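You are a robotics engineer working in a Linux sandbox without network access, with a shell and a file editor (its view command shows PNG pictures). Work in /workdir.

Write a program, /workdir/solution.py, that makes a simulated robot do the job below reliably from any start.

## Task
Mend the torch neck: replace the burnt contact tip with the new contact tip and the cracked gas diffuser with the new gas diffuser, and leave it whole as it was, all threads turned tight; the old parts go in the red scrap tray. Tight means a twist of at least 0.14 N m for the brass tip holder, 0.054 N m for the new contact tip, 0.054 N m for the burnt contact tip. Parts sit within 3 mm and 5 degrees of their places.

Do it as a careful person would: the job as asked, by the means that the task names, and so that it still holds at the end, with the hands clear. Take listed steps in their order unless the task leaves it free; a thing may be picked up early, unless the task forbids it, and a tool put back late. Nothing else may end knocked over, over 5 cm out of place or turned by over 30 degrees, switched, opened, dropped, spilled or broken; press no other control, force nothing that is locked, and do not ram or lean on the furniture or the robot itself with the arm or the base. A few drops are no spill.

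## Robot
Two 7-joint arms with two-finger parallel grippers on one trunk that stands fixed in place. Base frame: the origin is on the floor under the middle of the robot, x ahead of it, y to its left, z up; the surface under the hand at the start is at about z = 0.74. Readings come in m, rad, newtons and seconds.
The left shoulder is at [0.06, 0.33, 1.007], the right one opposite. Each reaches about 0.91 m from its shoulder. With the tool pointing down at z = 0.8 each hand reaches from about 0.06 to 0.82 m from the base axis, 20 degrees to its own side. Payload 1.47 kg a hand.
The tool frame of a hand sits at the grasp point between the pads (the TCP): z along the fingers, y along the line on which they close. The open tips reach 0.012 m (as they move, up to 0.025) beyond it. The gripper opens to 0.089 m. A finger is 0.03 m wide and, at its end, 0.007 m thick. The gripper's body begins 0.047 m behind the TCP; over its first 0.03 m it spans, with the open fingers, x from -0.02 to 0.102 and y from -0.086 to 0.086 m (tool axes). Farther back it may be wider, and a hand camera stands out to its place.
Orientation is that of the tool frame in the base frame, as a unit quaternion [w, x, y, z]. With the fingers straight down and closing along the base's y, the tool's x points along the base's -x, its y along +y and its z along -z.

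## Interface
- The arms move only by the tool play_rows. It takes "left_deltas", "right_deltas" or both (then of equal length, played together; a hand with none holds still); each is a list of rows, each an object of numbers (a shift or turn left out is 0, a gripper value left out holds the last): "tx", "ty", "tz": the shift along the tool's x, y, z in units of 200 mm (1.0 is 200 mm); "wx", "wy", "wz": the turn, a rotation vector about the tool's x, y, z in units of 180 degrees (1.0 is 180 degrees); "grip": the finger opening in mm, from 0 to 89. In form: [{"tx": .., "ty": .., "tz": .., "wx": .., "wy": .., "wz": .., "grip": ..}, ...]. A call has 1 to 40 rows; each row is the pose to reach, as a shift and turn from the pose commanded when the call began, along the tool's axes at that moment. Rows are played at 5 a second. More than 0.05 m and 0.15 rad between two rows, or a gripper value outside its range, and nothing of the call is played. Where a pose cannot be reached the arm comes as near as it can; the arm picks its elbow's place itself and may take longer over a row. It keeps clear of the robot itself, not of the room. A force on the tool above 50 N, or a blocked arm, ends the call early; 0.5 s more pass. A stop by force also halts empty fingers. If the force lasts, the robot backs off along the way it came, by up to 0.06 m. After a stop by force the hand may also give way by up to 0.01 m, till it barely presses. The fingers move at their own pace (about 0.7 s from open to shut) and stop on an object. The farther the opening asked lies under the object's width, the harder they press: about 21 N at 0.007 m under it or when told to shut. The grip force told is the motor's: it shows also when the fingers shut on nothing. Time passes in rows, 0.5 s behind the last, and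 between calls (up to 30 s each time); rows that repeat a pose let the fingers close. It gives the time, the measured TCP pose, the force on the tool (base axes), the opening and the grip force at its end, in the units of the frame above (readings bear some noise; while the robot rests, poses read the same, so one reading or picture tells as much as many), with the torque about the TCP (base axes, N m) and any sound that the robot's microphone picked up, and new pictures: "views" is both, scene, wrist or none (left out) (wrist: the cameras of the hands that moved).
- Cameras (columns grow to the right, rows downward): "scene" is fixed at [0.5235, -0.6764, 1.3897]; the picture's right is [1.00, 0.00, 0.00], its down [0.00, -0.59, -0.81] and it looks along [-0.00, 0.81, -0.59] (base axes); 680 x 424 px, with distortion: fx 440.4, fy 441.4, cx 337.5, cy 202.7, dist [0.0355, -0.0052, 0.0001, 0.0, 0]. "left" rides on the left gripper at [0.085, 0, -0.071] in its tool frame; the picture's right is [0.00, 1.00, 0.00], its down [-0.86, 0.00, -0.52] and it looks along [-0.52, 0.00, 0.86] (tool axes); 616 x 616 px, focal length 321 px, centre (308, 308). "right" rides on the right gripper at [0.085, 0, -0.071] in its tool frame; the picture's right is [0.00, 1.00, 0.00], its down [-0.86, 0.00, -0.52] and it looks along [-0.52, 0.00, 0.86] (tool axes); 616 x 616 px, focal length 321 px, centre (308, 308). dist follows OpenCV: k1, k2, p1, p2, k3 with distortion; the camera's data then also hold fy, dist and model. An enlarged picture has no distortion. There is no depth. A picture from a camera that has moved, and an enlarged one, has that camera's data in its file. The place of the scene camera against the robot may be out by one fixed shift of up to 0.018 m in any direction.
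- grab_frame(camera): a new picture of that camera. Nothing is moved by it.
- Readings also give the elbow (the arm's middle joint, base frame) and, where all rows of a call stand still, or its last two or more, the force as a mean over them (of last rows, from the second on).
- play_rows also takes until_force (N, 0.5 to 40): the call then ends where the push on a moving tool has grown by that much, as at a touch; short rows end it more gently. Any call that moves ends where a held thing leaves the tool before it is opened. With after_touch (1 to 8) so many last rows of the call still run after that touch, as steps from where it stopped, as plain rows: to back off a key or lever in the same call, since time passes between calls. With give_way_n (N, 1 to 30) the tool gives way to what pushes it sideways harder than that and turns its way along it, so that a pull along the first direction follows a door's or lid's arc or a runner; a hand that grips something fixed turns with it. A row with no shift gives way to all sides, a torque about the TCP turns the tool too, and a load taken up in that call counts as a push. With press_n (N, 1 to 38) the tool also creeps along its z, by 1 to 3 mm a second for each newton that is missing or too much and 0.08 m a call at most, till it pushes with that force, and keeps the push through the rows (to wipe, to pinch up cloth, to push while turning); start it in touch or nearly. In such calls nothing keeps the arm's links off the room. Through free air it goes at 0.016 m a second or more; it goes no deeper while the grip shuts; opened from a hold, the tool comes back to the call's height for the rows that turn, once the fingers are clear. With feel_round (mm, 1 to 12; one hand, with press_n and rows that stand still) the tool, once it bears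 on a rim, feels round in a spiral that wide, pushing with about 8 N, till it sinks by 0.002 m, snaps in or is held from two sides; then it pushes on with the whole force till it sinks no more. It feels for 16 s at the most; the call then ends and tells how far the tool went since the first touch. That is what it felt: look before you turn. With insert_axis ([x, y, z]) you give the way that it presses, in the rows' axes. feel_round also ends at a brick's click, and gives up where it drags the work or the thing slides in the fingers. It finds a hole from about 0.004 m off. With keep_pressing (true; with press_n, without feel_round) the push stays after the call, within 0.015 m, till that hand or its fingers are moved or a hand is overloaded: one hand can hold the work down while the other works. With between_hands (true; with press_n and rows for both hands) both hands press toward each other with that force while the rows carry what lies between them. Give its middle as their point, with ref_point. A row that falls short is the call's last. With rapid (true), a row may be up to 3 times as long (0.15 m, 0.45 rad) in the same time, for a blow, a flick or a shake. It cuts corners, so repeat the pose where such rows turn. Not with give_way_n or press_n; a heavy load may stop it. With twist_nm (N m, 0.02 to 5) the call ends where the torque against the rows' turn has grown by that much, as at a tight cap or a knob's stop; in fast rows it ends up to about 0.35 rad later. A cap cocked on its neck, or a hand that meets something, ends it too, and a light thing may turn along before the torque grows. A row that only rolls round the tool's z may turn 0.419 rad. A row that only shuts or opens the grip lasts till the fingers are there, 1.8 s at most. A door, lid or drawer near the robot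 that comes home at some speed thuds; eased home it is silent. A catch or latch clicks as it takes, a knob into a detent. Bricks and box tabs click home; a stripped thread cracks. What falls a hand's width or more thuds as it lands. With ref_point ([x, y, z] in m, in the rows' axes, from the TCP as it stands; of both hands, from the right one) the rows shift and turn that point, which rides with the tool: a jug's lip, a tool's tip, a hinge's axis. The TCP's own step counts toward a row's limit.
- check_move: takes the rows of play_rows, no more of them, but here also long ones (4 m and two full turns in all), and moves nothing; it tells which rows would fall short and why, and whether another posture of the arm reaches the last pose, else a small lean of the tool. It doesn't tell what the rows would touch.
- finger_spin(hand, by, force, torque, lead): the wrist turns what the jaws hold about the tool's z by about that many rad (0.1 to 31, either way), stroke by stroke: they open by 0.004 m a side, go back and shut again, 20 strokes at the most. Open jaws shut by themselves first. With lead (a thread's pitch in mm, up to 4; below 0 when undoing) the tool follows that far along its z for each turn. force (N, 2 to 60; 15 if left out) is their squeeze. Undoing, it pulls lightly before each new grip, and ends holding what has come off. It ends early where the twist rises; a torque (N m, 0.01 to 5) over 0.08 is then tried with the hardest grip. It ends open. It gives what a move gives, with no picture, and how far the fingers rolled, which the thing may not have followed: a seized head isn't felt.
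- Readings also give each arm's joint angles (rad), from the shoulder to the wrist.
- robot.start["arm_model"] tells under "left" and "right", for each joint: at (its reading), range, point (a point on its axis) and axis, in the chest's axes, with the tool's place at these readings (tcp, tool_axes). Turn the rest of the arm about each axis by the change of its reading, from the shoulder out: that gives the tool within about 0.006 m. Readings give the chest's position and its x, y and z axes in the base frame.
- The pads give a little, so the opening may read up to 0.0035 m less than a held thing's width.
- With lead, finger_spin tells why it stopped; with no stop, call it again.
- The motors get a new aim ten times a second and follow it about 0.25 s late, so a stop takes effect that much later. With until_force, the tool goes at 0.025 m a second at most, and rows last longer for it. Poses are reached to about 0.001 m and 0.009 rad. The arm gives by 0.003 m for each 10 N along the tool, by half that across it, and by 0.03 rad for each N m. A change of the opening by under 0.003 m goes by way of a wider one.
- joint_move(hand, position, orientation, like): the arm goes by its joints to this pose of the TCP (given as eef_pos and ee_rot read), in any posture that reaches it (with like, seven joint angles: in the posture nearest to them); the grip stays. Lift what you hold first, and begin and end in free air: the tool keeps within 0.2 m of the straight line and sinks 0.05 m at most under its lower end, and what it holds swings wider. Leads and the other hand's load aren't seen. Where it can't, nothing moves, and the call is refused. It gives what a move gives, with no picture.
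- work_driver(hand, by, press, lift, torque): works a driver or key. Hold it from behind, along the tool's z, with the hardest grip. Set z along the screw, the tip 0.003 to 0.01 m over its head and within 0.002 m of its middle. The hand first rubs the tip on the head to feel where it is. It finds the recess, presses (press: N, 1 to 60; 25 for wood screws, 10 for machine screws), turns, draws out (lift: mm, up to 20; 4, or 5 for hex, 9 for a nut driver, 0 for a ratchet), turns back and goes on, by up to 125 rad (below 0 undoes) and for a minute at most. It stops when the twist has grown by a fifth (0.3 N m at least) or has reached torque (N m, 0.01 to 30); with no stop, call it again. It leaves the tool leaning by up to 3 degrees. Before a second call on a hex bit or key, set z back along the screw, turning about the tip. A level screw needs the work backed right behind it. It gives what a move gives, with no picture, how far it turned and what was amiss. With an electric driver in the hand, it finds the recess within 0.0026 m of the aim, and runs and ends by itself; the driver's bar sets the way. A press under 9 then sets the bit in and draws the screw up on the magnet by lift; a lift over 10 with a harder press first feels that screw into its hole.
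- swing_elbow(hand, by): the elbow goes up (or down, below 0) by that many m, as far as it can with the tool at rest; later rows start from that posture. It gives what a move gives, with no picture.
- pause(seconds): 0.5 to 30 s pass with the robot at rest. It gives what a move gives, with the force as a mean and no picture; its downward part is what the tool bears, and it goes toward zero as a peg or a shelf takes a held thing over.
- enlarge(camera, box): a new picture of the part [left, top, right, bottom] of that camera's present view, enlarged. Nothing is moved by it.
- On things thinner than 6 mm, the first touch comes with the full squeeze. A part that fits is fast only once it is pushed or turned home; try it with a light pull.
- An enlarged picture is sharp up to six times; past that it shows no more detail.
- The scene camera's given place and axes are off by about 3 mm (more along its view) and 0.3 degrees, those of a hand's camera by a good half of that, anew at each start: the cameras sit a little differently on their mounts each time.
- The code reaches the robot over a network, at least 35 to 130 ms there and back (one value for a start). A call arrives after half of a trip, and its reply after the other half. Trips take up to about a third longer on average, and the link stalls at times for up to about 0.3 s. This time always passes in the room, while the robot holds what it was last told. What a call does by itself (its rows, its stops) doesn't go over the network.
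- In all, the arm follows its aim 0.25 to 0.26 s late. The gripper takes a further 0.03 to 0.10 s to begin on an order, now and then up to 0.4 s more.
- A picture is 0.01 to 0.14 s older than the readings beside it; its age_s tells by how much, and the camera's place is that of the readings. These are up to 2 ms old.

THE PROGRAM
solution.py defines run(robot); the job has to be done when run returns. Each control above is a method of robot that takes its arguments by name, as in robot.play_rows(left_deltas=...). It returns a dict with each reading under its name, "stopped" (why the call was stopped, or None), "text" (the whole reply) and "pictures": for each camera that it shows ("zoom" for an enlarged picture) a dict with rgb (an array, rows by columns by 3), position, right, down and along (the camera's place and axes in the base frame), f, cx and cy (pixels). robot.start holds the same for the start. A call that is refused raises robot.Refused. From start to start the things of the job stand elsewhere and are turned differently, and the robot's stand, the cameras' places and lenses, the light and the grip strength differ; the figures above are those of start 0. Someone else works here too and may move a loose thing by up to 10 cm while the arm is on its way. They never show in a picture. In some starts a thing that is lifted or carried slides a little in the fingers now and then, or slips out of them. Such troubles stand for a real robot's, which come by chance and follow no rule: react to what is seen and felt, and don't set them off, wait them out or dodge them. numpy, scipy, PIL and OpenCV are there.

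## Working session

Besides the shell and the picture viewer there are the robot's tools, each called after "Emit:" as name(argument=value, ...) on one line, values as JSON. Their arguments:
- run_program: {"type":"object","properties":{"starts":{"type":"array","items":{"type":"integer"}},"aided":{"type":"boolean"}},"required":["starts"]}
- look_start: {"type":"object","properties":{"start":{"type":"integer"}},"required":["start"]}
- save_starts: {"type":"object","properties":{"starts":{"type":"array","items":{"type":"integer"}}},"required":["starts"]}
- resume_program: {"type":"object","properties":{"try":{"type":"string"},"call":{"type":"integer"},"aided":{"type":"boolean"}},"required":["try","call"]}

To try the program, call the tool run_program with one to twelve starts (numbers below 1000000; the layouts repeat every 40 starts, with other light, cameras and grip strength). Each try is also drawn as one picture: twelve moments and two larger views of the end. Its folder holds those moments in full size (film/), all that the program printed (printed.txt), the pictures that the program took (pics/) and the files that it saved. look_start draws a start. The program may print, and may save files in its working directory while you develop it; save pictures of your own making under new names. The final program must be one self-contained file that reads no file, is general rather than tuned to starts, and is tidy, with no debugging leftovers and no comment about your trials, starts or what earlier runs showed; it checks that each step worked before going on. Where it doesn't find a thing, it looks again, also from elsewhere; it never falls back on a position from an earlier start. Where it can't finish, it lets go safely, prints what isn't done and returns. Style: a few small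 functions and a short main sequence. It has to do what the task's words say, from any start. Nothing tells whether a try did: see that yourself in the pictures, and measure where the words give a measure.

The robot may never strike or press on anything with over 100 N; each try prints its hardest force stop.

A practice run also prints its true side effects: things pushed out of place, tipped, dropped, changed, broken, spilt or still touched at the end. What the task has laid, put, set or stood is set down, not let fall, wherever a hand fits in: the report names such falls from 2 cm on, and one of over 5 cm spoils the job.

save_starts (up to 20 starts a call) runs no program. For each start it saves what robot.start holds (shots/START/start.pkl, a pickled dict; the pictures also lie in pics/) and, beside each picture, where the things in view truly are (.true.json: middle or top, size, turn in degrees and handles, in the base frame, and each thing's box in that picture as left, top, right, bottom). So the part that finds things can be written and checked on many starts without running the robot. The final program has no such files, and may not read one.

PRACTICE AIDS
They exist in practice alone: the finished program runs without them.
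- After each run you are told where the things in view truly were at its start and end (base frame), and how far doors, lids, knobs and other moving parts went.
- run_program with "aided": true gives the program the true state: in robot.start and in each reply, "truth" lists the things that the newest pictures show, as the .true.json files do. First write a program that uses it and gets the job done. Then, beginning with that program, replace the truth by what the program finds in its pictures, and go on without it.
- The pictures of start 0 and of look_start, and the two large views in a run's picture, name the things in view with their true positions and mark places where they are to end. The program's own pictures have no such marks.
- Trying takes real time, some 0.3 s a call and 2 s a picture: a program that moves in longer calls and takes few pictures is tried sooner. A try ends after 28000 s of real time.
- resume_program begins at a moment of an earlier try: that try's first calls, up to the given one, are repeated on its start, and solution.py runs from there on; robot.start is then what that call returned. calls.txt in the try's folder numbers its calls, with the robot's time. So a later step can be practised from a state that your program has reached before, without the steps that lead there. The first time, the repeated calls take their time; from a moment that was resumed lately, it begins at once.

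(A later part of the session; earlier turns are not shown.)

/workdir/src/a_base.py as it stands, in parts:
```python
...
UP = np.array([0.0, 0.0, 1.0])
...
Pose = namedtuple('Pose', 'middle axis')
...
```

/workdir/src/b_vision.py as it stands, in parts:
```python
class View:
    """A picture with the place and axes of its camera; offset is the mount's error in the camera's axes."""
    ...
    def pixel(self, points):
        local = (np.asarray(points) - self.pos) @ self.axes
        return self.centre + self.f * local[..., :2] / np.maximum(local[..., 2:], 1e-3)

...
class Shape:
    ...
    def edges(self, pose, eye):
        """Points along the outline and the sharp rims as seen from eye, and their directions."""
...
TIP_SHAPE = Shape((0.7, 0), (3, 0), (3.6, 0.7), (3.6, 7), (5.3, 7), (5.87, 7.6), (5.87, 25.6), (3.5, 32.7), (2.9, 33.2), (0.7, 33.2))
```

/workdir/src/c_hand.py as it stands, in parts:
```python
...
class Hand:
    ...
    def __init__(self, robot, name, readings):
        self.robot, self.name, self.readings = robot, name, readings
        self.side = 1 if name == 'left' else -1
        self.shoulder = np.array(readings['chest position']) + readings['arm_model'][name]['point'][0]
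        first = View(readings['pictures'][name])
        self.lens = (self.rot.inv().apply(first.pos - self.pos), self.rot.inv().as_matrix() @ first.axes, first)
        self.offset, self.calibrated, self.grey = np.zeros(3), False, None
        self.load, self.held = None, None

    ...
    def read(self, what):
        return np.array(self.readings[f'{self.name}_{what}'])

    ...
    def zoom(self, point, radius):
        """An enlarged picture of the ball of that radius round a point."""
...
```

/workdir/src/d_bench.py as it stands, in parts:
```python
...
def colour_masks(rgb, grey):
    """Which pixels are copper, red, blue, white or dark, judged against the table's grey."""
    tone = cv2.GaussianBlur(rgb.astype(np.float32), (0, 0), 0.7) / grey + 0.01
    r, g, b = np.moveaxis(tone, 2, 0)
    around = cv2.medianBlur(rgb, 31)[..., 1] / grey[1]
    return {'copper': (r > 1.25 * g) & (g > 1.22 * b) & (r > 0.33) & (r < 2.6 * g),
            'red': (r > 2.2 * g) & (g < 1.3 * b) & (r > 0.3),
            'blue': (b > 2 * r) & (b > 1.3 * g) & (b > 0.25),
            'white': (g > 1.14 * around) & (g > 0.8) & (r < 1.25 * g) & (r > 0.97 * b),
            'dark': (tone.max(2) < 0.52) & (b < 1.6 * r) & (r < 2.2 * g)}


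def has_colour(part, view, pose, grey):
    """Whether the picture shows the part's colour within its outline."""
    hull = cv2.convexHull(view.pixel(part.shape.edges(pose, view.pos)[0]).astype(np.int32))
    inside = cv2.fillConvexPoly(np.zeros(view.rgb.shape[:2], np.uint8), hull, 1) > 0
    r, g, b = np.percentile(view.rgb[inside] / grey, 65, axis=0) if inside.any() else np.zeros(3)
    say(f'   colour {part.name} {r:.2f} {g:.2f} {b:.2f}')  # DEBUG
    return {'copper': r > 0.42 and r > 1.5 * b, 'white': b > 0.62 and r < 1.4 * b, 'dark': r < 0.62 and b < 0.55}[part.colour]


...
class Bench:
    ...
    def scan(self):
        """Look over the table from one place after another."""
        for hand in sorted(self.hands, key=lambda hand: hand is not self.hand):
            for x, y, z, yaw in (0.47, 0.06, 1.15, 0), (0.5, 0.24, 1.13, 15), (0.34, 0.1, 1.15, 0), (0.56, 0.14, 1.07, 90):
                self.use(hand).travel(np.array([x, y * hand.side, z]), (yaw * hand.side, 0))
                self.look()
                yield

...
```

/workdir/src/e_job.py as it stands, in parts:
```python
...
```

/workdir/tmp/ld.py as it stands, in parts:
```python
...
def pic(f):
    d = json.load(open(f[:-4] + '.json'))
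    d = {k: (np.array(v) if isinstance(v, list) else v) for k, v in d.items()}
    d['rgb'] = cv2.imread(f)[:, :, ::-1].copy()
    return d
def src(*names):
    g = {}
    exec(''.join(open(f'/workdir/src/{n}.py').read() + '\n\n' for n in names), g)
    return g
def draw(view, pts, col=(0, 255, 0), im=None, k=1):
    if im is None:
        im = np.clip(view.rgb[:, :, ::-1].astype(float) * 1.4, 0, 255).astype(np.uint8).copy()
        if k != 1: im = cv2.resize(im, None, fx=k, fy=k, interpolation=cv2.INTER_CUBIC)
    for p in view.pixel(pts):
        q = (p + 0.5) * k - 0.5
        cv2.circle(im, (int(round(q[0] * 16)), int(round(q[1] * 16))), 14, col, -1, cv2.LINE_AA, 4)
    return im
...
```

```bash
    place = at(bench.torch - 0.085 * heading(toward), TRAVEL_Z + 0.01)
    bench.use(hand).travel(place, (toward + 25 * hand.side, 0), grip=0.089)
    known = bench.seated(bench.nozzle)
    view = hand.zoom(known.middle, 0.055)
    pose, support = fit(NOZZLE_SHAPE, view, known, shifts(*np.eye(3) * 0.008))
    show('afar', hand, bench.nozzle, view, pose, support)  # DEBUG
    if support < SUPPORT:
        raise Retry('the nozzle is not where it was seen')
    hand.offset, hand.calibrated = hand.offset + (known.middle - pose.middle) @ view.axes, True
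    say(f'calibrated afar {hand.name} offset {hand.offset * 1000}')  # DEBUG


def survey(bench):
    """Find the torch, the tray and the new parts, and calibrate both hand cameras."""
    for _ in bench.scan():
        if bench.torch is None:
            bench.spot_torch()
        if bench.torch is not None:
            found = [part.pose or bench.spot(part) for part in (bench.new_tip, bench.new_diffuser)]
            if all(found) and bench.tray:
                break
    else:
        raise Stuck('the torch, the tray and the new parts were not all found')
    if not bench.torch_hands():
        raise Stuck('the torch is out of reach')
    for part in bench.nozzle, bench.old_tip, bench.old_diffuser:
        part.on_torch = True
    for hand in sorted(bench.hands, key=lambda hand: (hand not in bench.torch_hands(), hand is not bench.hand)):
        if not hand.calibrated:
            (calibrate if hand in bench.torch_hands() else calibrate_afar)(bench, hand)


def height_on_torch(bench, part):
    """How far above its seat the part sits on the torch; None if it is not there."""
    hands = bench.torch_hands()
    hand = bench.hand if bench.hand in hands else hands[0]
    if apart(hand.pos, bench.torch) > 0.003 or abs(hand.angles[1]) > 5:
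        over_torch(bench, hand)
    hand.glide(at(bench.torch, max(hand.pos[2], TORCH_TOP + 0.045)), grip=0.05)
    home = bench.seated(part)
    view = hand.zoom(home.middle + 0.008 * UP, 0.4 * part.shape.length + 0.02)
    span = 0.12 * part.shape.length + 0.006
    pose, support = fit(part.shape, view, Pose(home.middle + 0.8 * span * UP, UP),
                        shifts(*np.diag([0.0003, 0.0003, span])))
    show('on torch', hand, part, view, pose, support)  # DEBUG
    part.on_torch = support > SEATED_SUPPORT and has_colour(part, view, pose, hand.grey)
    return pose.middle[2] - home.middle[2] if part.on_torch else None


def grip_on_torch(bench, hand, fingertips, opening, turn=45):
    """Lower the open fingers round the torch until their tips are at that height."""
    if hand is not bench.hand or apart(hand.pos, bench.torch) > 0.003 or abs(hand.angles[1]) > 5:
        over_torch(bench, hand, turn)
    angles = (hand.bearing(bench.torch) + hand.side * turn, 0)
    hand.settle(at(bench.torch, TORCH_TOP + FINGERTIP + 0.012), angles, within=0.0005, grip=opening)
    if hand.lower(fingertips + FINGERTIP, force=6):
        hand.rise()
        raise Retry('the fingers met something on the torch')
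    hand.settle(at(bench.torch, fingertips + FINGERTIP), angles, within=0.0004)


def spin(hand, by, **options):
    return hand.call('finger_spin', hand=hand.name, by=by, lead=np.copysign(THREAD_PITCH, by), **options)['text']


def take_off(bench, hand, part, height=0.0):
    """Take a part off the torch: a tip unscrews, the others pull off."""
    grip_on_torch(bench, hand, part.seat + height + part.hold, part.width + 0.014)
    pose = Pose(bench.seated(part).middle + height * UP, UP)
    if part.shape is TIP_SHAPE:
        held = hand.to_tool(pose)
        if not any('come off' in spin(hand, -31, force=force) for force in (20, 60, 60)):
            raise Retry(f'the {part.name} does not come off')
        pose = hand.to_base(held)
    hand.seize(part, pose)
    hand.glide(hand.pos + 0.022 * UP, step=0.003)
    hand.rise()
    if not hand.inspect():
        say('   not made out after taking off')  # DEBUG
    hand.rise()
    part.on_torch, part.pose = False, None


def grasps(bench, part, pitches):
    """Ways (cost, tcp, yaw, pitch) to take a part from where it rests."""
    middle, axis = part.pose
    floor, options = bench.floor(middle), []
    for yaw, pitch in product(range(0, 360, 15), pitches):
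        rot = orient(yaw, pitch)
        lowest = FINGERTIP * np.cos(np.radians(pitch)) + 0.015 * abs(np.sin(np.radians(pitch)))
        pinch = rot.apply([0, 0, max(FINGERTIP - 0.4 * (part.shape.length - part.hold), 0.005)])
        options.append((abs(pitch) / 12, at(middle - pinch, floor + part.hold + lowest), yaw, pitch))
    return options


def pick(bench, part, hands, pitches=(0, 15, -15, 28, -28, 40, -40)):
    """Take a loose part from the table, looking again on the way down; returns the hand, or None if none can."""
    opening = part.width + 0.014
    for _ in range(4):
        way = bench.plan(hands, grasps(bench, part, pitches), opening, part)
        if way is None:
            return None
        hand, tcp, angles = way
        if hand is bench.hand and apart(hand.pos, tcp) < 0.012 and np.abs(hand.angles - angles).max() < 20 and _:
            break
        bench.use(hand).travel(tcp, angles, grip=opening)
        bench.look()
        if not bench.spot(part):
            bench.find(part)
    else:
        raise Retry(f'the {part.name} does not stay put')
    say(f'pick {part.name} {hand.name} {tcp} {np.round(angles)}')  # DEBUG
    hand.settle(at(tcp, hand.pos[2]), angles, within=0.002)
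    hand.glide(tcp + (part.shape.length - part.hold + 0.02) * UP, angles, step=0.025)
    pose = bench.examine(part, part.pose.middle, [part.pose.axis], 0.005)
    if pose is None:
        raise Retry(f'the {part.name} is no longer where it was')
    tcp, part.pose = tcp + at(pose.middle - part.pose.middle, 0), pose
    hand.settle(tcp + (part.shape.length - part.hold + 0.006) * UP, angles, within=0.0007)
    if hand.lower(tcp[2] + 0.002, force=3):
        raise Retry(f'the fingers met something beside the {part.name}')
    hand.settle(tcp, angles, within=0.0004)
    hand.seize(part, pose)
    hand.glide(hand.pos + 0.03 * UP, step=0.01)
    hand.inspect()
    hand.rise()
    part.pose = None
    return hand


def upright_pitch(hand):
    """The pitch at which the load stands upright."""
    x, _, z = hand.held.axis
    return np.degrees(np.arctan2(-x, -z))


def put_down(bench, hand, places, pitches):
    """Set the load down at the first of the places that is in reach; tells whether there was one."""
    part, before = hand.load, None
    for _ in range(3):
        way = None
        for place in places():
            options = []
            for yaw, pitch in product(range(0, 360, 15), pitches()):
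                rot = orient(yaw, pitch)
                upright = abs(rot.apply(hand.held.axis)[2])
                height = part.shape.length / 2 * upright + part.shape.radius * np.sqrt(max(1 - upright ** 2, 0))
                options.append((abs(pitch) / 12, at(place, bench.floor(place) + height) - rot.apply(hand.held.middle), yaw, pitch))
            way = bench.plan([hand], options, part.width + 0.01, part)
            if way:
                break
        if way is None:
            return False
        _, tcp, angles = way
        if before is not None and apart(tcp, before) < 0.03:
            break
        hand.travel(tcp, angles)
        bench.look()
        hand.inspect()
        before = tcp
    say(f'put {part.name} {hand.name} {tcp} {np.round(angles)}')  # DEBUG
    hand.travel(tcp, angles)
    hand.glide(tcp + 0.03 * UP, angles, step=0.025)
    if not (hand.lower(tcp[2] + 0.005) or hand.lower(tcp[2] - 0.012, force=2, step=0.001)):
        say('   no touch')  # DEBUG
    say(f'   touched at {(hand.pos[2] - tcp[2]) * 1000:.1f} mm, force {hand.read("force")}')  # DEBUG
    hand.release()
    hand.glide(hand.pos + (part.shape.length - part.hold + 0.005) * UP, step=0.008)
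    hand.rise()
    return True


def stand(bench, hand, takers):
    """Stand the load on a free spot from which one of the takers can lift it with its tool upright."""
    def places():
        return [spot for spot in bench.free_spots(hand.load)
                if any(taker.reaches(at(spot, TRAVEL_Z + 0.02), DOWN) for taker in takers)]
    if not put_down(bench, hand, places, lambda: [upright_pitch(hand)]):
        raise Stuck(f'there is no room to stand the {hand.load.name}')


def fetch(bench, part, hands):
    """Get a loose part upright into one of these hands, by way of a free spot where that is needed."""
    for _ in range(4):
        if part.pose is None:
            bench.find(part)
        hand = pick(bench, part, hands, pitches=(0,)) or pick(bench, part, bench.hands)
        if hand is None:
            raise Stuck(f'the {part.name} cannot be grasped where it is')
        if hand in hands and abs(upright_pitch(hand)) < 3:
            return hand
        stand(bench, hand, hands)
    raise Retry(f'the {part.name} does not sit well in the fingers')


def tray_places(bench, part):
    """Places in the tray, one half of it for each old part."""
    way = 1 if part is bench.old_tip else -1
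    across = np.cross(UP, bench.tray.axis)
    return [bench.tray.middle + way * along * bench.tray.axis + aside * across
            for along in (0.022, 0.0, -0.022) for aside in (0, 0.012, -0.012)]


def scrap(bench, part):
    """Take an old part off the torch and lay it in the tray."""
    if part.on_torch:
        hand = min(bench.torch_hands(), key=lambda hand: apart(hand.shoulder, bench.tray.middle))
        take_off(bench, hand, part)
    else:
        hand = fetch(bench, part, bench.hands)
    if not put_down(bench, hand, lambda: tray_places(bench, part), lambda: (0, 15, -15, 30, -30)):
        other = [other for other in bench.hands if other is not hand]
        stand(bench, hand, other)
        hand = fetch(bench, part, other)
        if not put_down(bench, hand, lambda: tray_places(bench, part), lambda: (0, 15, -15, 30, -30)):
            raise Stuck('the tray is out of reach')


def bare_torch(bench):
    """Pull the nozzle off and stand it aside."""
    hands = bench.torch_hands()
    hand = bench.hand if bench.hand in hands else hands[0]
    take_off(bench, hand, bench.nozzle)
    stand(bench, hand, hands)


def tighten(hand, by, torque, force):
    """Screw in until the torque has been reached twice."""
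    reached = 0
    for _ in range(5):
        reached += 'rose to the torque' in spin(hand, by, torque=torque, force=force)
        if reached == 2:
            return
    raise Retry('the thread does not come tight')


def tighten_holder(bench):
    hands = bench.torch_hands()
    hand = bench.hand if bench.hand in hands else hands[0]
    flats = 120 - hand.side * hand.bearing(bench.torch) % 60
    grip_on_torch(bench, hand, HEXAGON + 0.0015, 0.032, turn=flats)
    tighten(hand, 3, torque=0.2, force=30)
    hand.rise()


def insert(bench, hand, part, entry, depth):
    """Bring the load's foot down the torch's axis, past the level entry, by at least depth; returns its height."""
    yaw = hand.bearing(bench.torch) + hand.side * 45

    def aim(foot):
        angles = (yaw, upright_pitch(hand))
        return at(bench.torch, foot + part.shape.length / 2) - orient(*angles).apply(hand.held.middle), angles

    def foot():
        return hand.to_base(hand.held).middle[2] - part.shape.length / 2

    hand.travel(*aim(entry))
    hand.inspect()
    part.on_torch = True
    hand.settle(*aim(entry + 0.006), within=0.00025, step=0.02)
    hand.lower(aim(part.seat - 0.001)[0][2], force=3, step=0.0015)
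    say(f'   insert {part.name}: foot {foot():.4f} pos {hand.pos} aim {aim(foot())[0]} force {hand.read("force")}')  # DEBUG
    if foot() > entry - depth:
        hand.play([(hand.pos, hand.rot)] * 2, press_n=8, feel_round=2)
        say(f'   felt round: foot {foot():.4f} pos {hand.pos} force {hand.read("force")}')  # DEBUG
    return foot()


def fit_diffuser(bench):
    part = bench.new_diffuser
    hand = fetch(bench, part, bench.torch_hands())
    insert(bench, hand, part, HOLDER_TOP, 0.003)
    hand.release()
    say(f'diffuser height {height_on_torch(bench, part)}')  # DEBUG


def fit_tip(bench):
    part = bench.new_tip
    hand = fetch(bench, part, bench.torch_hands())
    insert(bench, hand, part, HOLDER_TOP, 0.001)
    hand.load = None
    tighten(hand, 31, torque=0.078, force=20)
    say(f'tip height {height_on_torch(bench, part)}')  # DEBUG


def fit_nozzle(bench):
    part = bench.nozzle
    hand = fetch(bench, part, bench.torch_hands())
    insert(bench, hand, part, TORCH_TOP, 0.06)
    hand.play([(hand.pos, hand.rot)] * 5, press_n=15)
    hand.release()
    say(f'nozzle height {height_on_torch(bench, part)}')  # DEBUG


def run(robot):
    bench = Bench(robot)
    start(robot, bench)  # DEBUG
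    steps = [survey, bare_torch, lambda b: scrap(b, b.old_tip), lambda b: scrap(b, b.old_diffuser), tighten_holder,
             fit_diffuser, fit_tip, fit_nozzle]
    try:
        for step in steps:
            step(bench)
    except (Stuck, Retry) as trouble:
        say(f'TROUBLE {trouble}')
        print('not done:', trouble)
    for hand in bench.hands:
        bench.park(hand)
    finish(bench)  # DEBUG
E
cat > src/z_debug.py <<'E'
np.set_printoptions(precision=4, suppress=True, linewidth=200)
_dbg = dict(n=0, t=0, log=None, ims=[], truth={})
def say(text):
    if _dbg['log'] is None: _dbg['log'] = open('log.txt', 'w')
    _dbg['log'].write(f"[{_dbg['t']:6.1f}] {text}\n"); _dbg['log'].flush()
def start(robot, bench):
    _dbg['bench'] = bench
def trace(hand, control, arguments, reply):
    _dbg['t'] = reply.get('t', _dbg['t']); _dbg['n'] += 1
    for t in reply.get('truth') or []: _dbg['truth'][t['name']] = t
    extra = [l for l in reply['text'].split('\n') if l and not l.startswith(('left_', 'right_', 'chest', 't:', 'right joints', 'left joints'))]
    if control in ('grab_frame', 'enlarge'): return
    rows = arguments.get(hand.name + '_deltas')
    opts = {k: v for k, v in arguments.items() if not k.endswith('deltas') and k != 'hand'}
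    if rows and 'grip' in rows[-1]: opts['grip'] = rows[-1]['grip']
    say(f"      .{_dbg['n']} {hand.name[0]} {control[:6]} {len(rows or [])} {opts or ''} p{hand.pos} a{hand.angles.round(1)} w{hand.width*1000:.1f}/{hand.read('gripper_force')} F{hand.read('force')} Tz{hand.read('torque')[2]} j{hand.read('joint angles').round(1)} {'!! ' + str(extra) if extra or reply['stopped'] else ''}")
def show(tag, hand, part, view, pose, support):
    im = np.clip(view.rgb[:, :, ::-1] * 1.4, 0, 255).astype(np.uint8).copy()
    for p in view.pixel(part.shape.edges(pose, view.pos)[0]):
        if np.all(np.abs(p) < 3000): cv2.circle(im, (int(p[0] * 16), int(p[1] * 16)), 22, (0, 255, 0), -1, cv2.LINE_AA, 4)
    im = cv2.resize(im, (300, 300), interpolation=cv2.INTER_AREA)
    cv2.putText(im, f"{_dbg['t']:.0f} {tag} {part.name[:9]} {support:.2f}", (2, 14), 0, 0.5, (0, 255, 255), 1)
    _dbg['ims'].append(im)
    ims = _dbg['ims'] + [np.zeros_like(im)] * (-len(_dbg['ims']) % 7)
    cv2.imwrite('fits.jpg', np.vstack([np.hstack(ims[i:i + 7]) for i in range(0, len(ims), 7)]))
    local = hand.to_tool(pose)
    where = f'tool {local.middle * 1000} ax {local.axis} exp {hand.held.middle * 1000}' if tag == 'inspect' else f'{pose.middle} ax {pose.axis}'
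    say(f"   see#{_dbg['n']} {tag} {part.name} {hand.name[0]} s={support:.2f} {where}")
def finish(bench):
    print('t', _dbg['t'], 'calls', _dbg['n'])
E
python - <<'E'
s=open('/workdir/src/a_base.py').read()
s=s.replace('''TABLE = 0.74
TRAVEL_Z = 0.99
''','''TABLE = 0.74
BLOCK_TOP, TRAY_RIM = TABLE + 0.011, TABLE + 0.025
HEXAGON, HOLDER_TOP, TORCH_TOP = TABLE + 0.124, TABLE + 0.154, TABLE + 0.18
TRAVEL_Z = TORCH_TOP + 0.07
TRAY_SIZE = np.array([0.118, 0.088])
THREAD_PITCH = 1.25
FINGERTIP = 0.025
FINGER_ROW = 358
CELL = 0.002
SUPPORT, HELD_SUPPORT, SEATED_SUPPORT = 0.36, 0.3, 0.3
''')
open('/workdir/src/a_base.py','w').write(s)
E
cat > tmp/build.sh <<'E'
#!/bin/bash
cd /workdir
python - "$@" <<'P'
import sys
parts=['a_base','b_vision','c_hand','d_bench','e_job']
s='\n\n'.join(open(f'src/{p}.py').read() for p in parts)
if 'final' in sys.argv:
    s=''.join(l for l in s.splitlines(True) if '# DEBUG' not in l)
else:
    s+='\n\n'+open('src/z_debug.py').read()
    for a in sys.argv[1:]: s+='\n\n'+open(a).read()
open('solution.py','w').write(s); compile(s,'solution.py','exec'); print(len(s.splitlines()),'lines')
P
E
chmod +x tmp/build.sh; sed -i 's/^from scipy.optimize import least_squares\n//' src/a_base.py; sed -i '/import least_squares/d' src/a_base.py; tmp/build.sh
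cat > tmp/v2.py <<'E'
import sys,pickle,time; sys.path.insert(0,'tmp')
from ld import *
globals().update(src('a_base','b_vision','c_hand','d_bench','e_job','z_debug'))
import os; os.chdir('tmp')
ims=[]
for s in (2,17,22,24,25,31):
  for c,n in (('left',3),('right',4)):
    class R: start=pickle.load(open(f'../shots/{s}/start.pkl','rb'))
    b=Bench(R); h=b.hand; v=View(pic(f'../runs/012_start{s}/pics/00{n}_{c}.png')); h.grey=np.median(v.rgb[100:358].reshape(-1,3),axis=0); h.look=lambda: v
    t=time.time(); b.look(); tr=json.load(open(f'../runs/012_start{s}/truth.json'))
    print(s,c,round(time.time()-t,2),b.tray,tr['red scrap tray']['centre'],tr['red scrap tray']['yaw'])
    im=v.rgb[:,:,::-1].copy()
    for k,col in dict(copper=(0,160,255),red=(0,0,255),blue=(255,0,0),white=(255,255,255),dark=(0,255,0)).items(): im[b.masks[k]]=col
    ims.append(im[60:400])
cv2.imwrite('m1.png',np.vstack([np.hstack(ims[i:i+3]) for i in range(0,12,3)]))
E
python tmp/v2.py; grep tray tmp/log.txt
```

```text
1010 lines
2 left 0.23 None [0.511, -0.304, 0.752] -55.0
2 right 0.22 Pose(middle=array([ 0.5095, -0.3038,  0.    ]), axis=array([-0.5749,  0.8182,  0.    ])) [0.511, -0.304, 0.752] -55.0
17 left 0.21 None [0.551, -0.246, 0.752] -106.0
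17 right 0.21 Pose(middle=array([ 0.5497, -0.2441,  0.    ]), axis=array([0.2747, 0.9615, 0.    ])) [0.551, -0.246, 0.752] -106.0
22 left 0.21 Pose(middle=array([ 0.6376, -0.106 ,  0.    ]), axis=array([0.3867, 0.9222, 0.    ])) [0.639, -0.108, 0.752] -113.0
22 right 0.22 Pose(middle=array([ 0.6357, -0.1054,  0.    ]), axis=array([0.3939, 0.9191, 0.    ])) [0.639, -0.108, 0.752] -113.0
24 left 0.22 Pose(middle=array([ 0.5154, -0.1226,  0.    ]), axis=array([-0.2425,  0.9701,  0.    ])) [0.515, -0.121, 0.752] -76.0
24 right 0.17 Pose(middle=array([ 0.5135, -0.1209,  0.    ]), axis=array([-0.2425,  0.9701,  0.    ])) [0.515, -0.121, 0.752] -76.0
25 left 0.16 None [0.487, -0.17, 0.752] -76.0
25 right 0.18 Pose(middle=array([ 0.4878, -0.1706,  0.    ]), axis=array([-0.2484,  0.9687,  0.    ])) [0.487, -0.17, 0.752] -76.0
31 left 0.23 None [0.581, -0.229, 0.752] -54.0
31 right 0.14 Pose(middle=array([ 0.58  , -0.2303,  0.    ]), axis=array([-0.5924,  0.8057,  0.    ])) [0.581, -0.229, 0.752] -54.0
[   0.0]    tray [ 510. -304.] [ 88. 118.] 35
[   0.0]    tray [ 568. -199.] [23. 91.] 64
[   0.0]    tray [ 550. -244.] [118.  88.] 74
[   0.0]    tray [ 638. -106.] [117.  88.] 67
[   0.0]    tray [ 636. -105.] [118.  89.] 67
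[   0.0]    tray [ 515. -123.] [ 90. 124.] 14
[   0.0]    tray [ 513. -121.] [ 87. 117.] 14
[   0.0]    tray [ 497. -138.] [ 67. 122.] 64
[   0.0]    tray [ 488. -171.] [ 88. 117.] 14
[   0.0]    tray [ 601. -198.] [ 55. 132.] 63
[   0.0]    tray [ 580. -230.] [ 88. 118.] 36
```

View /workdir/tmp/m1.png

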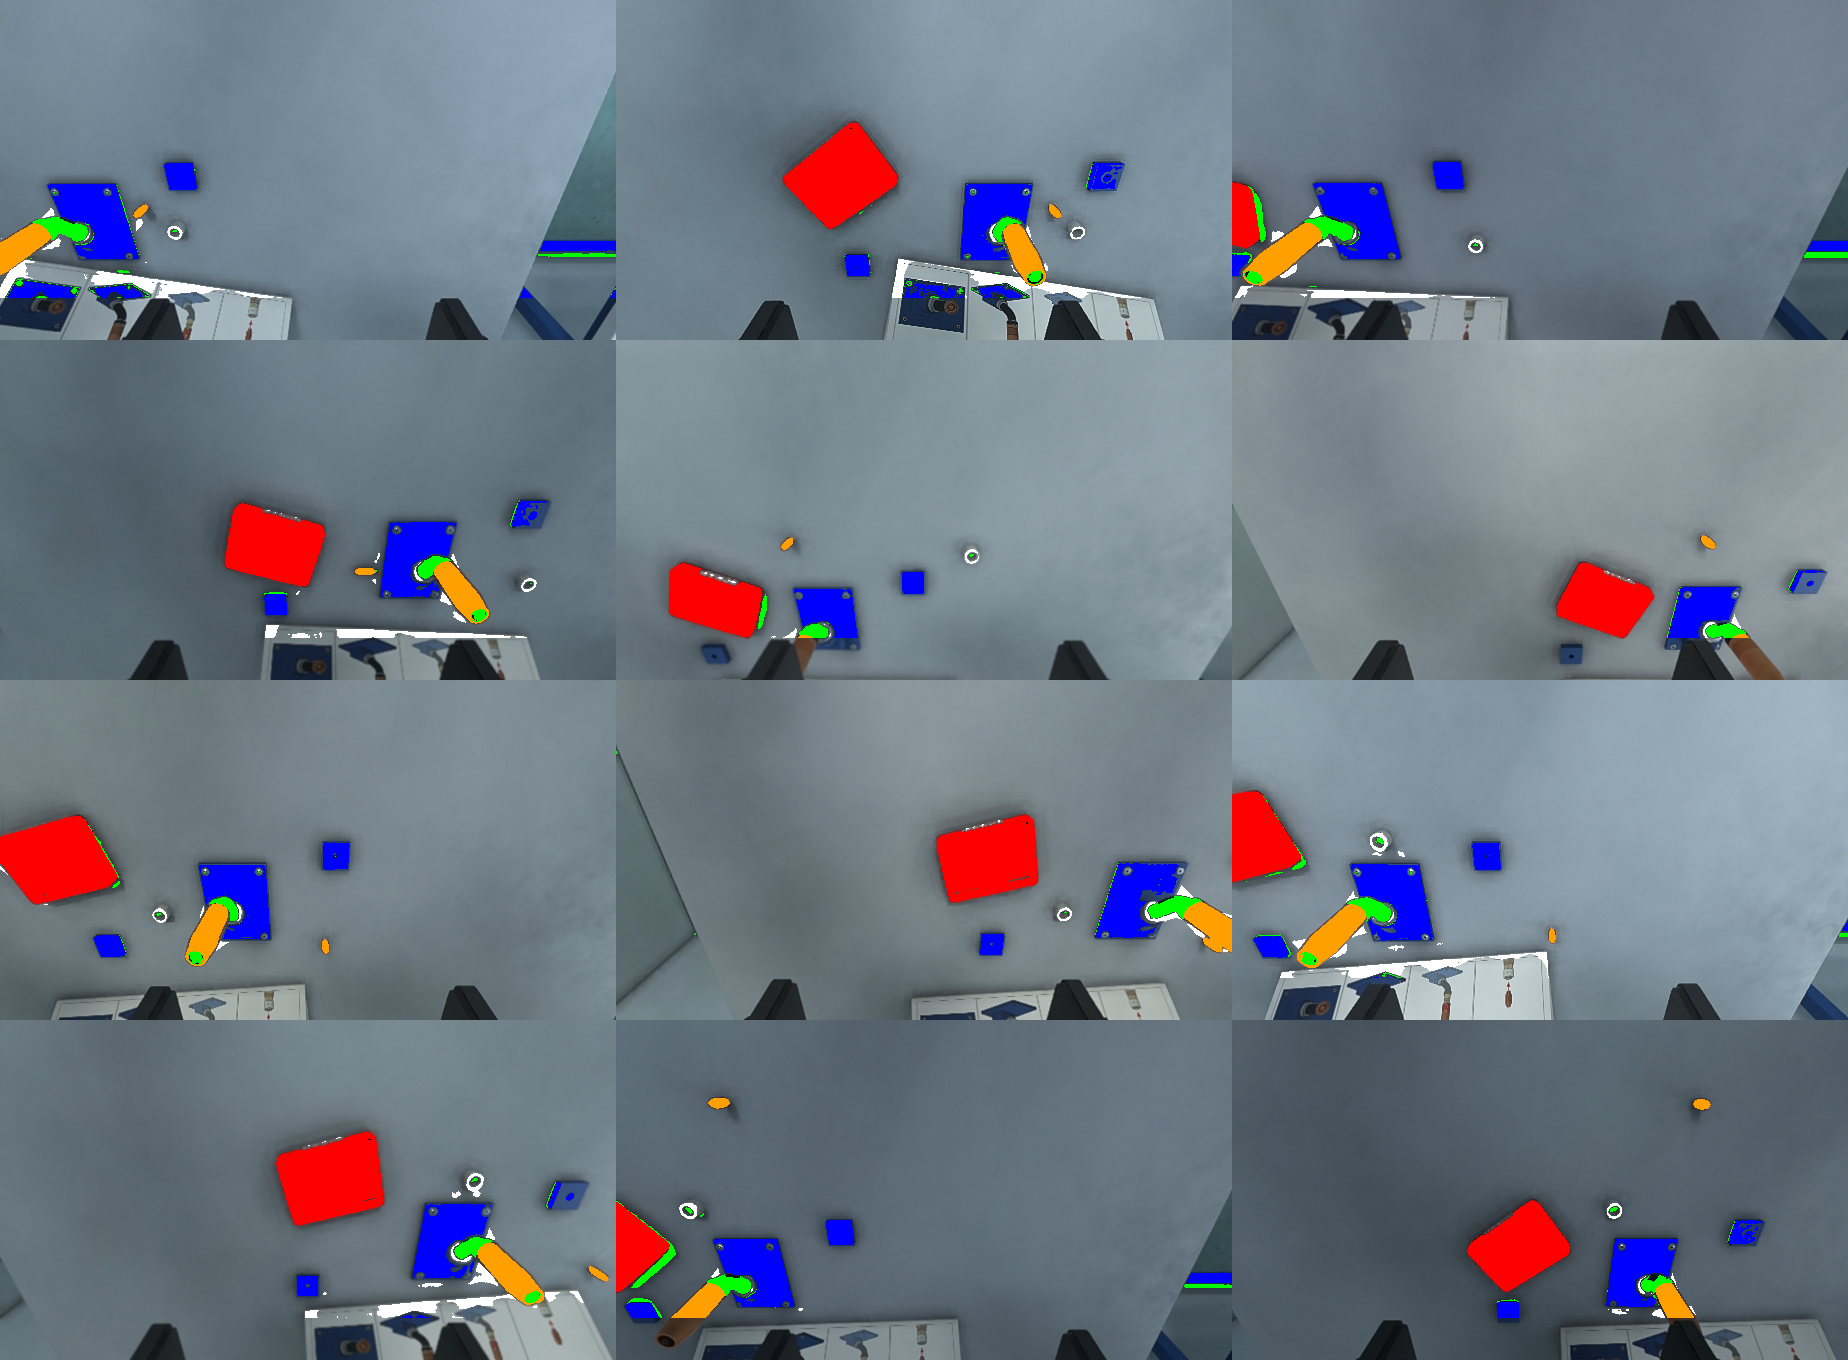

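```bash
cd /workdir && python - <<'E'
s=open('src/d_bench.py').read()
a=s.index("    around = cv2.medianBlur"); b=s.index("def has_colour")
s=s[:a]+'''    masks = {'copper': (r > 1.25 * g) & (g > 1.22 * b) & (r > 0.33) & (r < 2.6 * g),
             'red': (r > 2.2 * g) & (g < 1.3 * b) & (r > 0.3),
             'blue': (b > 1.4 * r) & (b > 1.18 * g) & (b > 0.25)}
    masks['dark'] = (tone.max(2) < 0.52) & (b < 1.6 * r) & (r < 2.2 * g)
    plain = ~np.any(list(masks.values()), axis=0)
    around = cv2.blur(g * plain, (45, 45)) / (cv2.blur(plain * 1.0, (45, 45)) + 1e-6)
    masks['white'] = plain & (g > 1.17 * around) & (r > b)
    return masks


'''+s[b:]
s=s.replace("(0.47, 0.06, 1.15, 0)","(0.49, 0.06, 1.15, 0)")
open('src/d_bench.py','w').write(s)
E
python tmp/v2.py >/dev/null; tmp/build.sh
```

```text
1012 lines
```

Emit:
run_program(starts=[0])

```text
start 0: the program ran to its end; ended at 442 s after 233 calls; force stops 0; side effects: none; picture: runs/013_start0/film.png
truly, at the start (base frame, m): new gas diffuser middle [0.503, 0.086, 0.749], turned 62.0 degrees; new contact tip middle [0.532, 0.311, 0.756], turned -14.0 degrees; copper nozzle middle [0.595, 0.0, 0.879], turned -90.0 degrees; burnt contact tip middle [0.595, 0.0, 0.904], turned -90.0 degrees; neck scrap tray top [0.532, -0.197, 0.744], turned -63.0 degrees
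truly, at the end (base frame, m): brown insulator middle [0.595, 0.0, 0.86], turned -90.0 degrees; new gas diffuser middle [0.595, 0.0, 0.883], turned 107.0 degrees; brass tip holder middle [0.595, 0.0, 0.879], turned -103.0 degrees; new contact tip middle [0.453, 0.216, 0.756], turned -15.0 degrees; copper nozzle middle [0.413, 0.001, 0.78], turned -91.0 degrees; burnt contact tip middle [0.52, -0.174, 0.76], turned -141.0 degrees; cracked gas diffuser middle [0.542, -0.218, 0.753], turned -137.0 degrees; neck scrap tray top [0.532, -0.197, 0.744], turned -63.0 degrees; red scrap tray middle [0.532, -0.197, 0.752], turned -63.0 degrees
not done: the new contact tip does not sit well in the fingers
t 441.7 calls 233
```

```bash
cd /workdir; grep -v '^\[ *[0-9.]*\]       \.' runs/013_start0/log.txt | cut -c1-190 | head -110; grep '!!' runs/013_start0/log.txt | sed 's/ p\[.*!!/ !!/' | cut -c1-260 | head -30
```

```text
[   4.5]    tray [ 531. -195.] [ 89. 117.] 27
[   4.5]    see#4 torch nozzle r s=0.77 [0.5955 0.0004 0.8757] ax [0. 0. 1.]
[   4.5]    see#5 examine new contact tip r s=0.78 [0.5315 0.3092 0.7552] ax [0. 0. 1.]
[   4.5]    colour new contact tip 0.95 0.56 0.37
[   4.5]    see#6 examine new gas diffuser r s=0.76 [0.5034 0.0857 0.747 ] ax [0. 0. 1.]
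[   4.5]    colour new gas diffuser 1.16 1.11 1.07
[  14.1]    see#10 calib nozzle r s=0.80 [ 0.594  -0.0009  0.876 ] ax [0. 0. 1.]
[  17.4]    see#12 calib nozzle r s=0.70 [ 0.5956 -0.0013  0.8757] ax [0. 0. 1.]
[  20.7]    see#14 calib nozzle r s=0.73 [0.5958 0.0003 0.8758] ax [0. 0. 1.]
[  20.7] calibrated right torch [ 0.5949 -0.0003] offset [-0.7701  0.9975 -3.2667] miss 0.16
[  30.3]    see#19 calib nozzle l s=0.82 [ 0.5952 -0.0017  0.8816] ax [0. 0. 1.]
[  33.6]    see#21 calib nozzle l s=0.75 [ 0.5928 -0.0016  0.8817] ax [0. 0. 1.]
[  36.9]    see#23 calib nozzle l s=0.75 [0.5926 0.0007 0.8814] ax [0. 0. 1.]
[  36.9] calibrated left torch [ 0.594  -0.0004] offset [-1.3766 -0.3148  2.6728] miss 0.18
[  47.4]    see#30 inspect nozzle l s=0.78 tool [-0.2689 -0.4457 11.3004] ax [ 0.0155 -0.004  -0.9999] exp [ 0.1933 -0.4804 11.0035]
[  49.2]    tray [ 516. -204.] [ 56. 120.] 27
[  49.2]    see#33 inspect nozzle l s=0.78 tool [-0.3407 -1.2783 11.0344] ax [ 0.0128 -0.0027 -0.9999] exp [-0.2689 -0.4457 11.3004]
[  49.2] put nozzle left [0.4135 0.0008 0.7915] [15. -1.]
[  56.0]    touched at 1.2 mm, force [-0.5  0.   0.2]
[ 195.0]    see#55 inspect burnt contact tip r s=0.65 tool [-0.5022  0.0227 19.9858] ax [-0.0196 -0.0039 -0.9998] exp [ 0.0212  0.2179 19.5021]
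[ 197.6]    tray [ 532. -197.] [ 89. 118.] 27
[ 197.6]    see#58 inspect burnt contact tip r s=0.63 tool [-3.3485  0.4796 21.1923] ax [-0.0673 -0.003  -0.9977] exp [-0.5022  0.0227 19.9858]
[ 197.6] put burnt contact tip right [ 0.5196 -0.1745  0.7822] [-60.   0.]
[ 205.5]    touched at -2.6 mm, force [ 0.6  0.5 -0.2]
[ 224.3]    see#77 inspect cracked gas diffuser r s=0.70 tool [-0.7715  0.0503 19.8962] ax [ 0.0071  0.0003 -1.    ] exp [ 0.1709 -0.7335 19.6495]
[ 226.7]    tray [ 532. -197.] [ 89. 118.] 27
[ 226.7]    see#80 inspect cracked gas diffuser r s=0.74 tool [-0.8013  0.2254 19.2558] ax [ 0.0079  0.0015 -1.    ] exp [-0.7715  0.0503 19.8962]
[ 226.7] put cracked gas diffuser right [ 0.5408 -0.2163  0.7726] [-60.   0.]
[ 233.8]    touched at 0.2 mm, force [ 0.4 -0.4  0.2]
[ 272.6]    see#100 examine new gas diffuser r s=0.81 [0.5028 0.0853 0.7492] ax [0. 0. 1.]
[ 272.6]    colour new gas diffuser 1.27 1.20 1.15
[ 272.6] pick new gas diffuser right [0.5028 0.0853 0.769 ] [-60.   0.]
[ 276.1]    see#103 examine new gas diffuser r s=0.79 [0.5029 0.0858 0.7495] ax [0. 0. 1.]
[ 276.1]    colour new gas diffuser 1.06 1.03 0.99
[ 284.8]    see#113 inspect new gas diffuser r s=0.60 tool [ 0.586  -0.0657 19.351 ] ax [ 0.0063  0.0005 -1.    ] exp [ 0.2004  0.5195 19.5067]
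[ 289.1]    see#116 inspect new gas diffuser r s=0.61 tool [ 1.1725 -0.0226 19.8061] ax [ 0.0075  0.0007 -1.    ] exp [ 0.586  -0.0657 19.351 ]
[ 296.9]    insert new gas diffuser: foot 0.8920 pos [ 0.5953 -0.0006  0.921 ] aim [ 0.5953 -0.0007  0.921 ] force [-0.3  0.3 -0.4]
[ 315.5]    felt round: foot 0.8739 pos [0.5954 0.0003 0.9029] force [-1.9 -1.9  7.9]
[ 317.8]    see#127 on torch new gas diffuser r s=0.71 [0.5943 0.0001 0.8843] ax [0. 0. 1.]
[ 317.8]    colour new gas diffuser 1.35 1.28 1.22
[ 317.8] diffuser height 0.0010640322555727222
[ 325.6]    see#133 examine new contact tip l s=0.64 [0.5304 0.3101 0.7566] ax [0. 0. 1.]
[ 325.6]    colour new contact tip 0.77 0.54 0.39
[ 325.6] pick new contact tip left [0.5304 0.3101 0.776 ] [60.  0.]
[ 328.9]    see#136 examine new contact tip l s=0.74 [0.53   0.3101 0.7567] ax [0. 0. 1.]
[ 328.9]    colour new contact tip 0.77 0.48 0.32
[ 336.5]    see#144 inspect new contact tip l s=0.63 tool [-3.0419  0.4229 23.0576] ax [-0.0707  0.0012 -0.9975] exp [ 0.2093 -0.0242 19.0494]
[ 340.1]    see#148 inspect new contact tip l s=0.62 tool [-3.5508  0.3417 23.117 ] ax [-0.0819  0.0029 -0.9966] exp [-3.0419  0.4229 23.0576]
[ 340.1] put new contact tip left [0.4716 0.2347 0.7794] [60.  5.]
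[ 348.1]    touched at -3.7 mm, force [-0.2  0.3  0.7]
[ 353.9]    see#158 examine new contact tip l s=0.62 [0.4716 0.2378 0.7566] ax [0. 0. 1.]
[ 353.9]    colour new contact tip 0.74 0.51 0.38
[ 353.9] pick new contact tip left [0.4716 0.2378 0.776 ] [60.  0.]
[ 357.2]    see#161 examine new contact tip l s=0.76 [0.4717 0.2381 0.7567] ax [0. 0. 1.]
[ 357.2]    colour new contact tip 0.75 0.45 0.31
[ 364.1]    see#168 inspect new contact tip l s=0.66 tool [-2.7476  0.3535 22.9328] ax [-0.0762  0.0007 -0.9971] exp [ 0.3375 -0.1393 19.1273]
[ 367.3]    see#172 inspect new contact tip l s=0.63 tool [-3.0499  0.5211 23.4284] ax [-0.0912 -0.0003 -0.9958] exp [-2.7476  0.3535 22.9328]
[ 367.3] put new contact tip left [0.4719 0.2349 0.7797] [60.  5.]
[ 375.2]    touched at -3.6 mm, force [ 0.7 -0.1  0.7]
[ 381.0]    see#182 examine new contact tip l s=0.61 [0.4726 0.2386 0.7566] ax [0. 0. 1.]
[ 381.0]    colour new contact tip 0.72 0.50 0.37
[ 381.0] pick new contact tip left [0.4726 0.2386 0.776 ] [60.  0.]
[ 384.4]    see#185 examine new contact tip l s=0.76 [0.4727 0.2381 0.7566] ax [0. 0. 1.]
[ 384.4]    colour new contact tip 0.80 0.49 0.33
[ 391.0]    see#192 inspect new contact tip l s=0.67 tool [-2.645   0.3045 22.1332] ax [-0.0628 -0.0053 -0.998 ] exp [ 0.1167  0.0361 19.283 ]
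[ 394.6]    see#196 inspect new contact tip l s=0.64 tool [-4.5319  0.6382 23.461 ] ax [-0.0449 -0.0048 -0.999 ] exp [-2.645   0.3045 22.1332]
[ 394.6] put new contact tip left [0.4718 0.2345 0.7799] [60.  3.]
[ 402.5]    touched at -4.1 mm, force [ 0.6 -0.6  0.1]
[ 408.4]    see#206 examine new contact tip l s=0.62 [0.4721 0.2363 0.7566] ax [0. 0. 1.]
[ 408.4]    colour new contact tip 0.82 0.57 0.42
[ 408.4] pick new contact tip left [0.4721 0.2363 0.776 ] [60.  0.]
[ 411.7]    see#209 examine new contact tip l s=0.75 [0.4723 0.2359 0.7567] ax [0. 0. 1.]
[ 411.7]    colour new contact tip 0.80 0.50 0.34
[ 421.6]    see#220 inspect new contact tip l s=0.63 tool [-4.0348  0.2669 23.9678] ax [-0.0821 -0.0038 -0.9966] exp [-0.321   0.3258 19.3173]
[ 424.9]    see#224 inspect new contact tip l s=0.62 tool [-4.2978  0.4095 23.7693] ax [-0.0907 -0.0035 -0.9959] exp [-4.0348  0.2669 23.9678]
[ 424.9] put new contact tip left [0.4511 0.2138 0.7799] [60.  5.]
[ 432.9]    touched at -3.8 mm, force [-0.2 -0.2 -0.3]
[ 437.4] TROUBLE the new contact tip does not sit well in the fingers
[  45.8]       .28 l play_r 8  !! ['heard: pop']
[  56.0]       .37 l play_r 17 {'until_force': 2} !! ["stopped in row 6 (left hand): the force on the tool changed by as much as was asked; the commanded pose now lies on the row's line, as far along as the tool got"]
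[ 145.7]       .50 r finger 0 {'by': -31, 'lead': np.float64(-1.25), 'force': 20} !! ['fingers rolled: -16.057', 'strokes: 6']
[ 191.1]       .51 r finger 0 {'by': -31, 'lead': np.float64(-1.25), 'force': 60} !! ['fingers rolled: -9.599', 'strokes: 4', 'stopped: it has come off its thread and is still held']
[ 205.5]       .62 r play_r 16 {'until_force': 2} !! ["stopped in row 8 (right hand): the force on the tool changed by as much as was asked; the commanded pose now lies on the row's line, as far along as the tool got"]
[ 233.8]       .84 r play_r 18 {'until_force': 2} !! ["stopped in row 7 (right hand): the force on the tool changed by as much as was asked; the commanded pose now lies on the row's line, as far along as the tool got"]
[ 258.3]       .94 r finger 0 {'by': 3, 'lead': np.float64(1.25), 'torque': 0.2, 'force': 30} !! ['fingers rolled: 0.035', 'strokes: 2', 'stopped: the twist at the wrist rose to the torque asked for']
[ 268.9]       .95 r finger 0 {'by': 3, 'lead': np.float64(1.25), 'torque': 0.2, 'force': 30} !! ['fingers rolled: 0.035', 'strokes: 2', 'stopped: the twist at the wrist rose to the torque asked for']
[ 296.9]       .123 r play_r 18 {'until_force': 3} !! ["stopped in row 7 (right hand): the force on the tool changed by as much as was asked; the commanded pose now lies on the row's line, as far along as the tool got"]
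[ 315.5]       .124 r play_r 2 {'press_n': 8, 'feel_round': 2} !! ['the right tool went since the first touch: [0.0003, 0.0004, -0.0003]']
[ 348.1]       .152 l play_r 17 {'until_force': 2} !! ["stopped in row 10 (left hand): the force on the tool changed by as much as was asked; the commanded pose now lies on the row's line, as far along as the tool got"]
[ 375.2]       .176 l play_r 18 {'until_force': 2} !! ["stopped in row 11 (left hand): the force on the tool changed by as much as was asked; the commanded pose now lies on the row's line, as far along as the tool got"]
[ 402.5]       .200 l play_r 17 {'until_force': 2} !! ["stopped in row 11 (left hand): the force on the tool changed by as much as was asked; the commanded pose now lies on the row's line, as far along as the tool got"]
[ 432.9]       .228 l play_r 17 {'until_force': 2} !! ["stopped in row 12 (left hand): the force on the tool changed by as much as was asked; the commanded pose now lies on the row's line, as far along as the tool got"]
```

View /workdir/runs/013_start0/fits.jpg

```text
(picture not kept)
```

```bash
cd /workdir && ls runs/013_start0/pics | grep zoom.png | tr '\n' ' '; cat > tmp/v3.py <<'E'
import sys; sys.path.insert(0,'tmp')
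from ld import *
globals().update(src('a_base','b_vision'))
off=np.array([-1.3766,-0.3148,2.6728])/1000
fs=sorted(glob.glob('runs/013_start0/pics/*zoom.png'))
ims=[]
for i in (22,23,29):
    v=View(pic(fs[i]),off)
    if i==22: p=Pose(np.array([0.53,0.3101,0.7566]),UP)
    else:
        lens=np.array([0.085,0,-0.071]); A=np.array([[0,1,0],[-0.857,0,-0.5155],[-0.5155,0,0.857]]).T
        R=v.axes@A.T; tcp=pic(fs[i])['position']-R@lens
        p=Pose(tcp+R@np.array([0.0002,0.0003,0.0192]),-R[:,2])
    im=draw(v,TIP_SHAPE.edges(p,v.pos)[0],k=2.5)
    c=((v.pixel(p.middle))*2.5).astype(int); ims.append(np.clip(im[c[1]-450:c[1]+450,c[0]-300:c[0]+300]*(1.0 if i==22 else 1.5),0,255).astype(np.uint8))
cv2.imwrite('tmp/m1.png',np.hstack(ims))
E
python tmp/v3.py
```

```text
004_zoom.png 005_zoom.png 007_zoom.png 012_zoom.png 015_zoom.png 017_zoom.png 023_zoom.png 026_zoom.png 028_zoom.png 037_zoom.png 040_zoom.png 069_zoom.png 072_zoom.png 094_zoom.png 097_zoom.png 120_zoom.png 123_zoom.png 133_zoom.png 137_zoom.png 149_zoom.png 155_zoom.png 158_zoom.png 167_zoom.png 171_zoom.png 182_zoom.png 185_zoom.png 192_zoom.png 196_zoom.png 207_zoom.png 210_zoom.png 218_zoom.png 222_zoom.png 232_zoom.png 236_zoom.png 247_zoom.png 251_zoom.png Traceback (most recent call last):
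  File "/workdir/tmp/v3.py", line 16, in <module>
    cv2.imwrite('tmp/m1.png',np.hstack(ims))
                             ~~~~~~~~~^^^^^
    return _nx.concatenate(arrs, 1, dtype=dtype, casting=casting)
           ~~~~~~~~~~~~~~~^^^^^^^^^^^^^^^^^^^^^^^^^^^^^^^^^^^^^^^
ValueError: all the input array dimensions except for the concatenation axis must match exactly, but along dimension 0, the array at index 0 has size 0 and the array at index 1 has size 900
```

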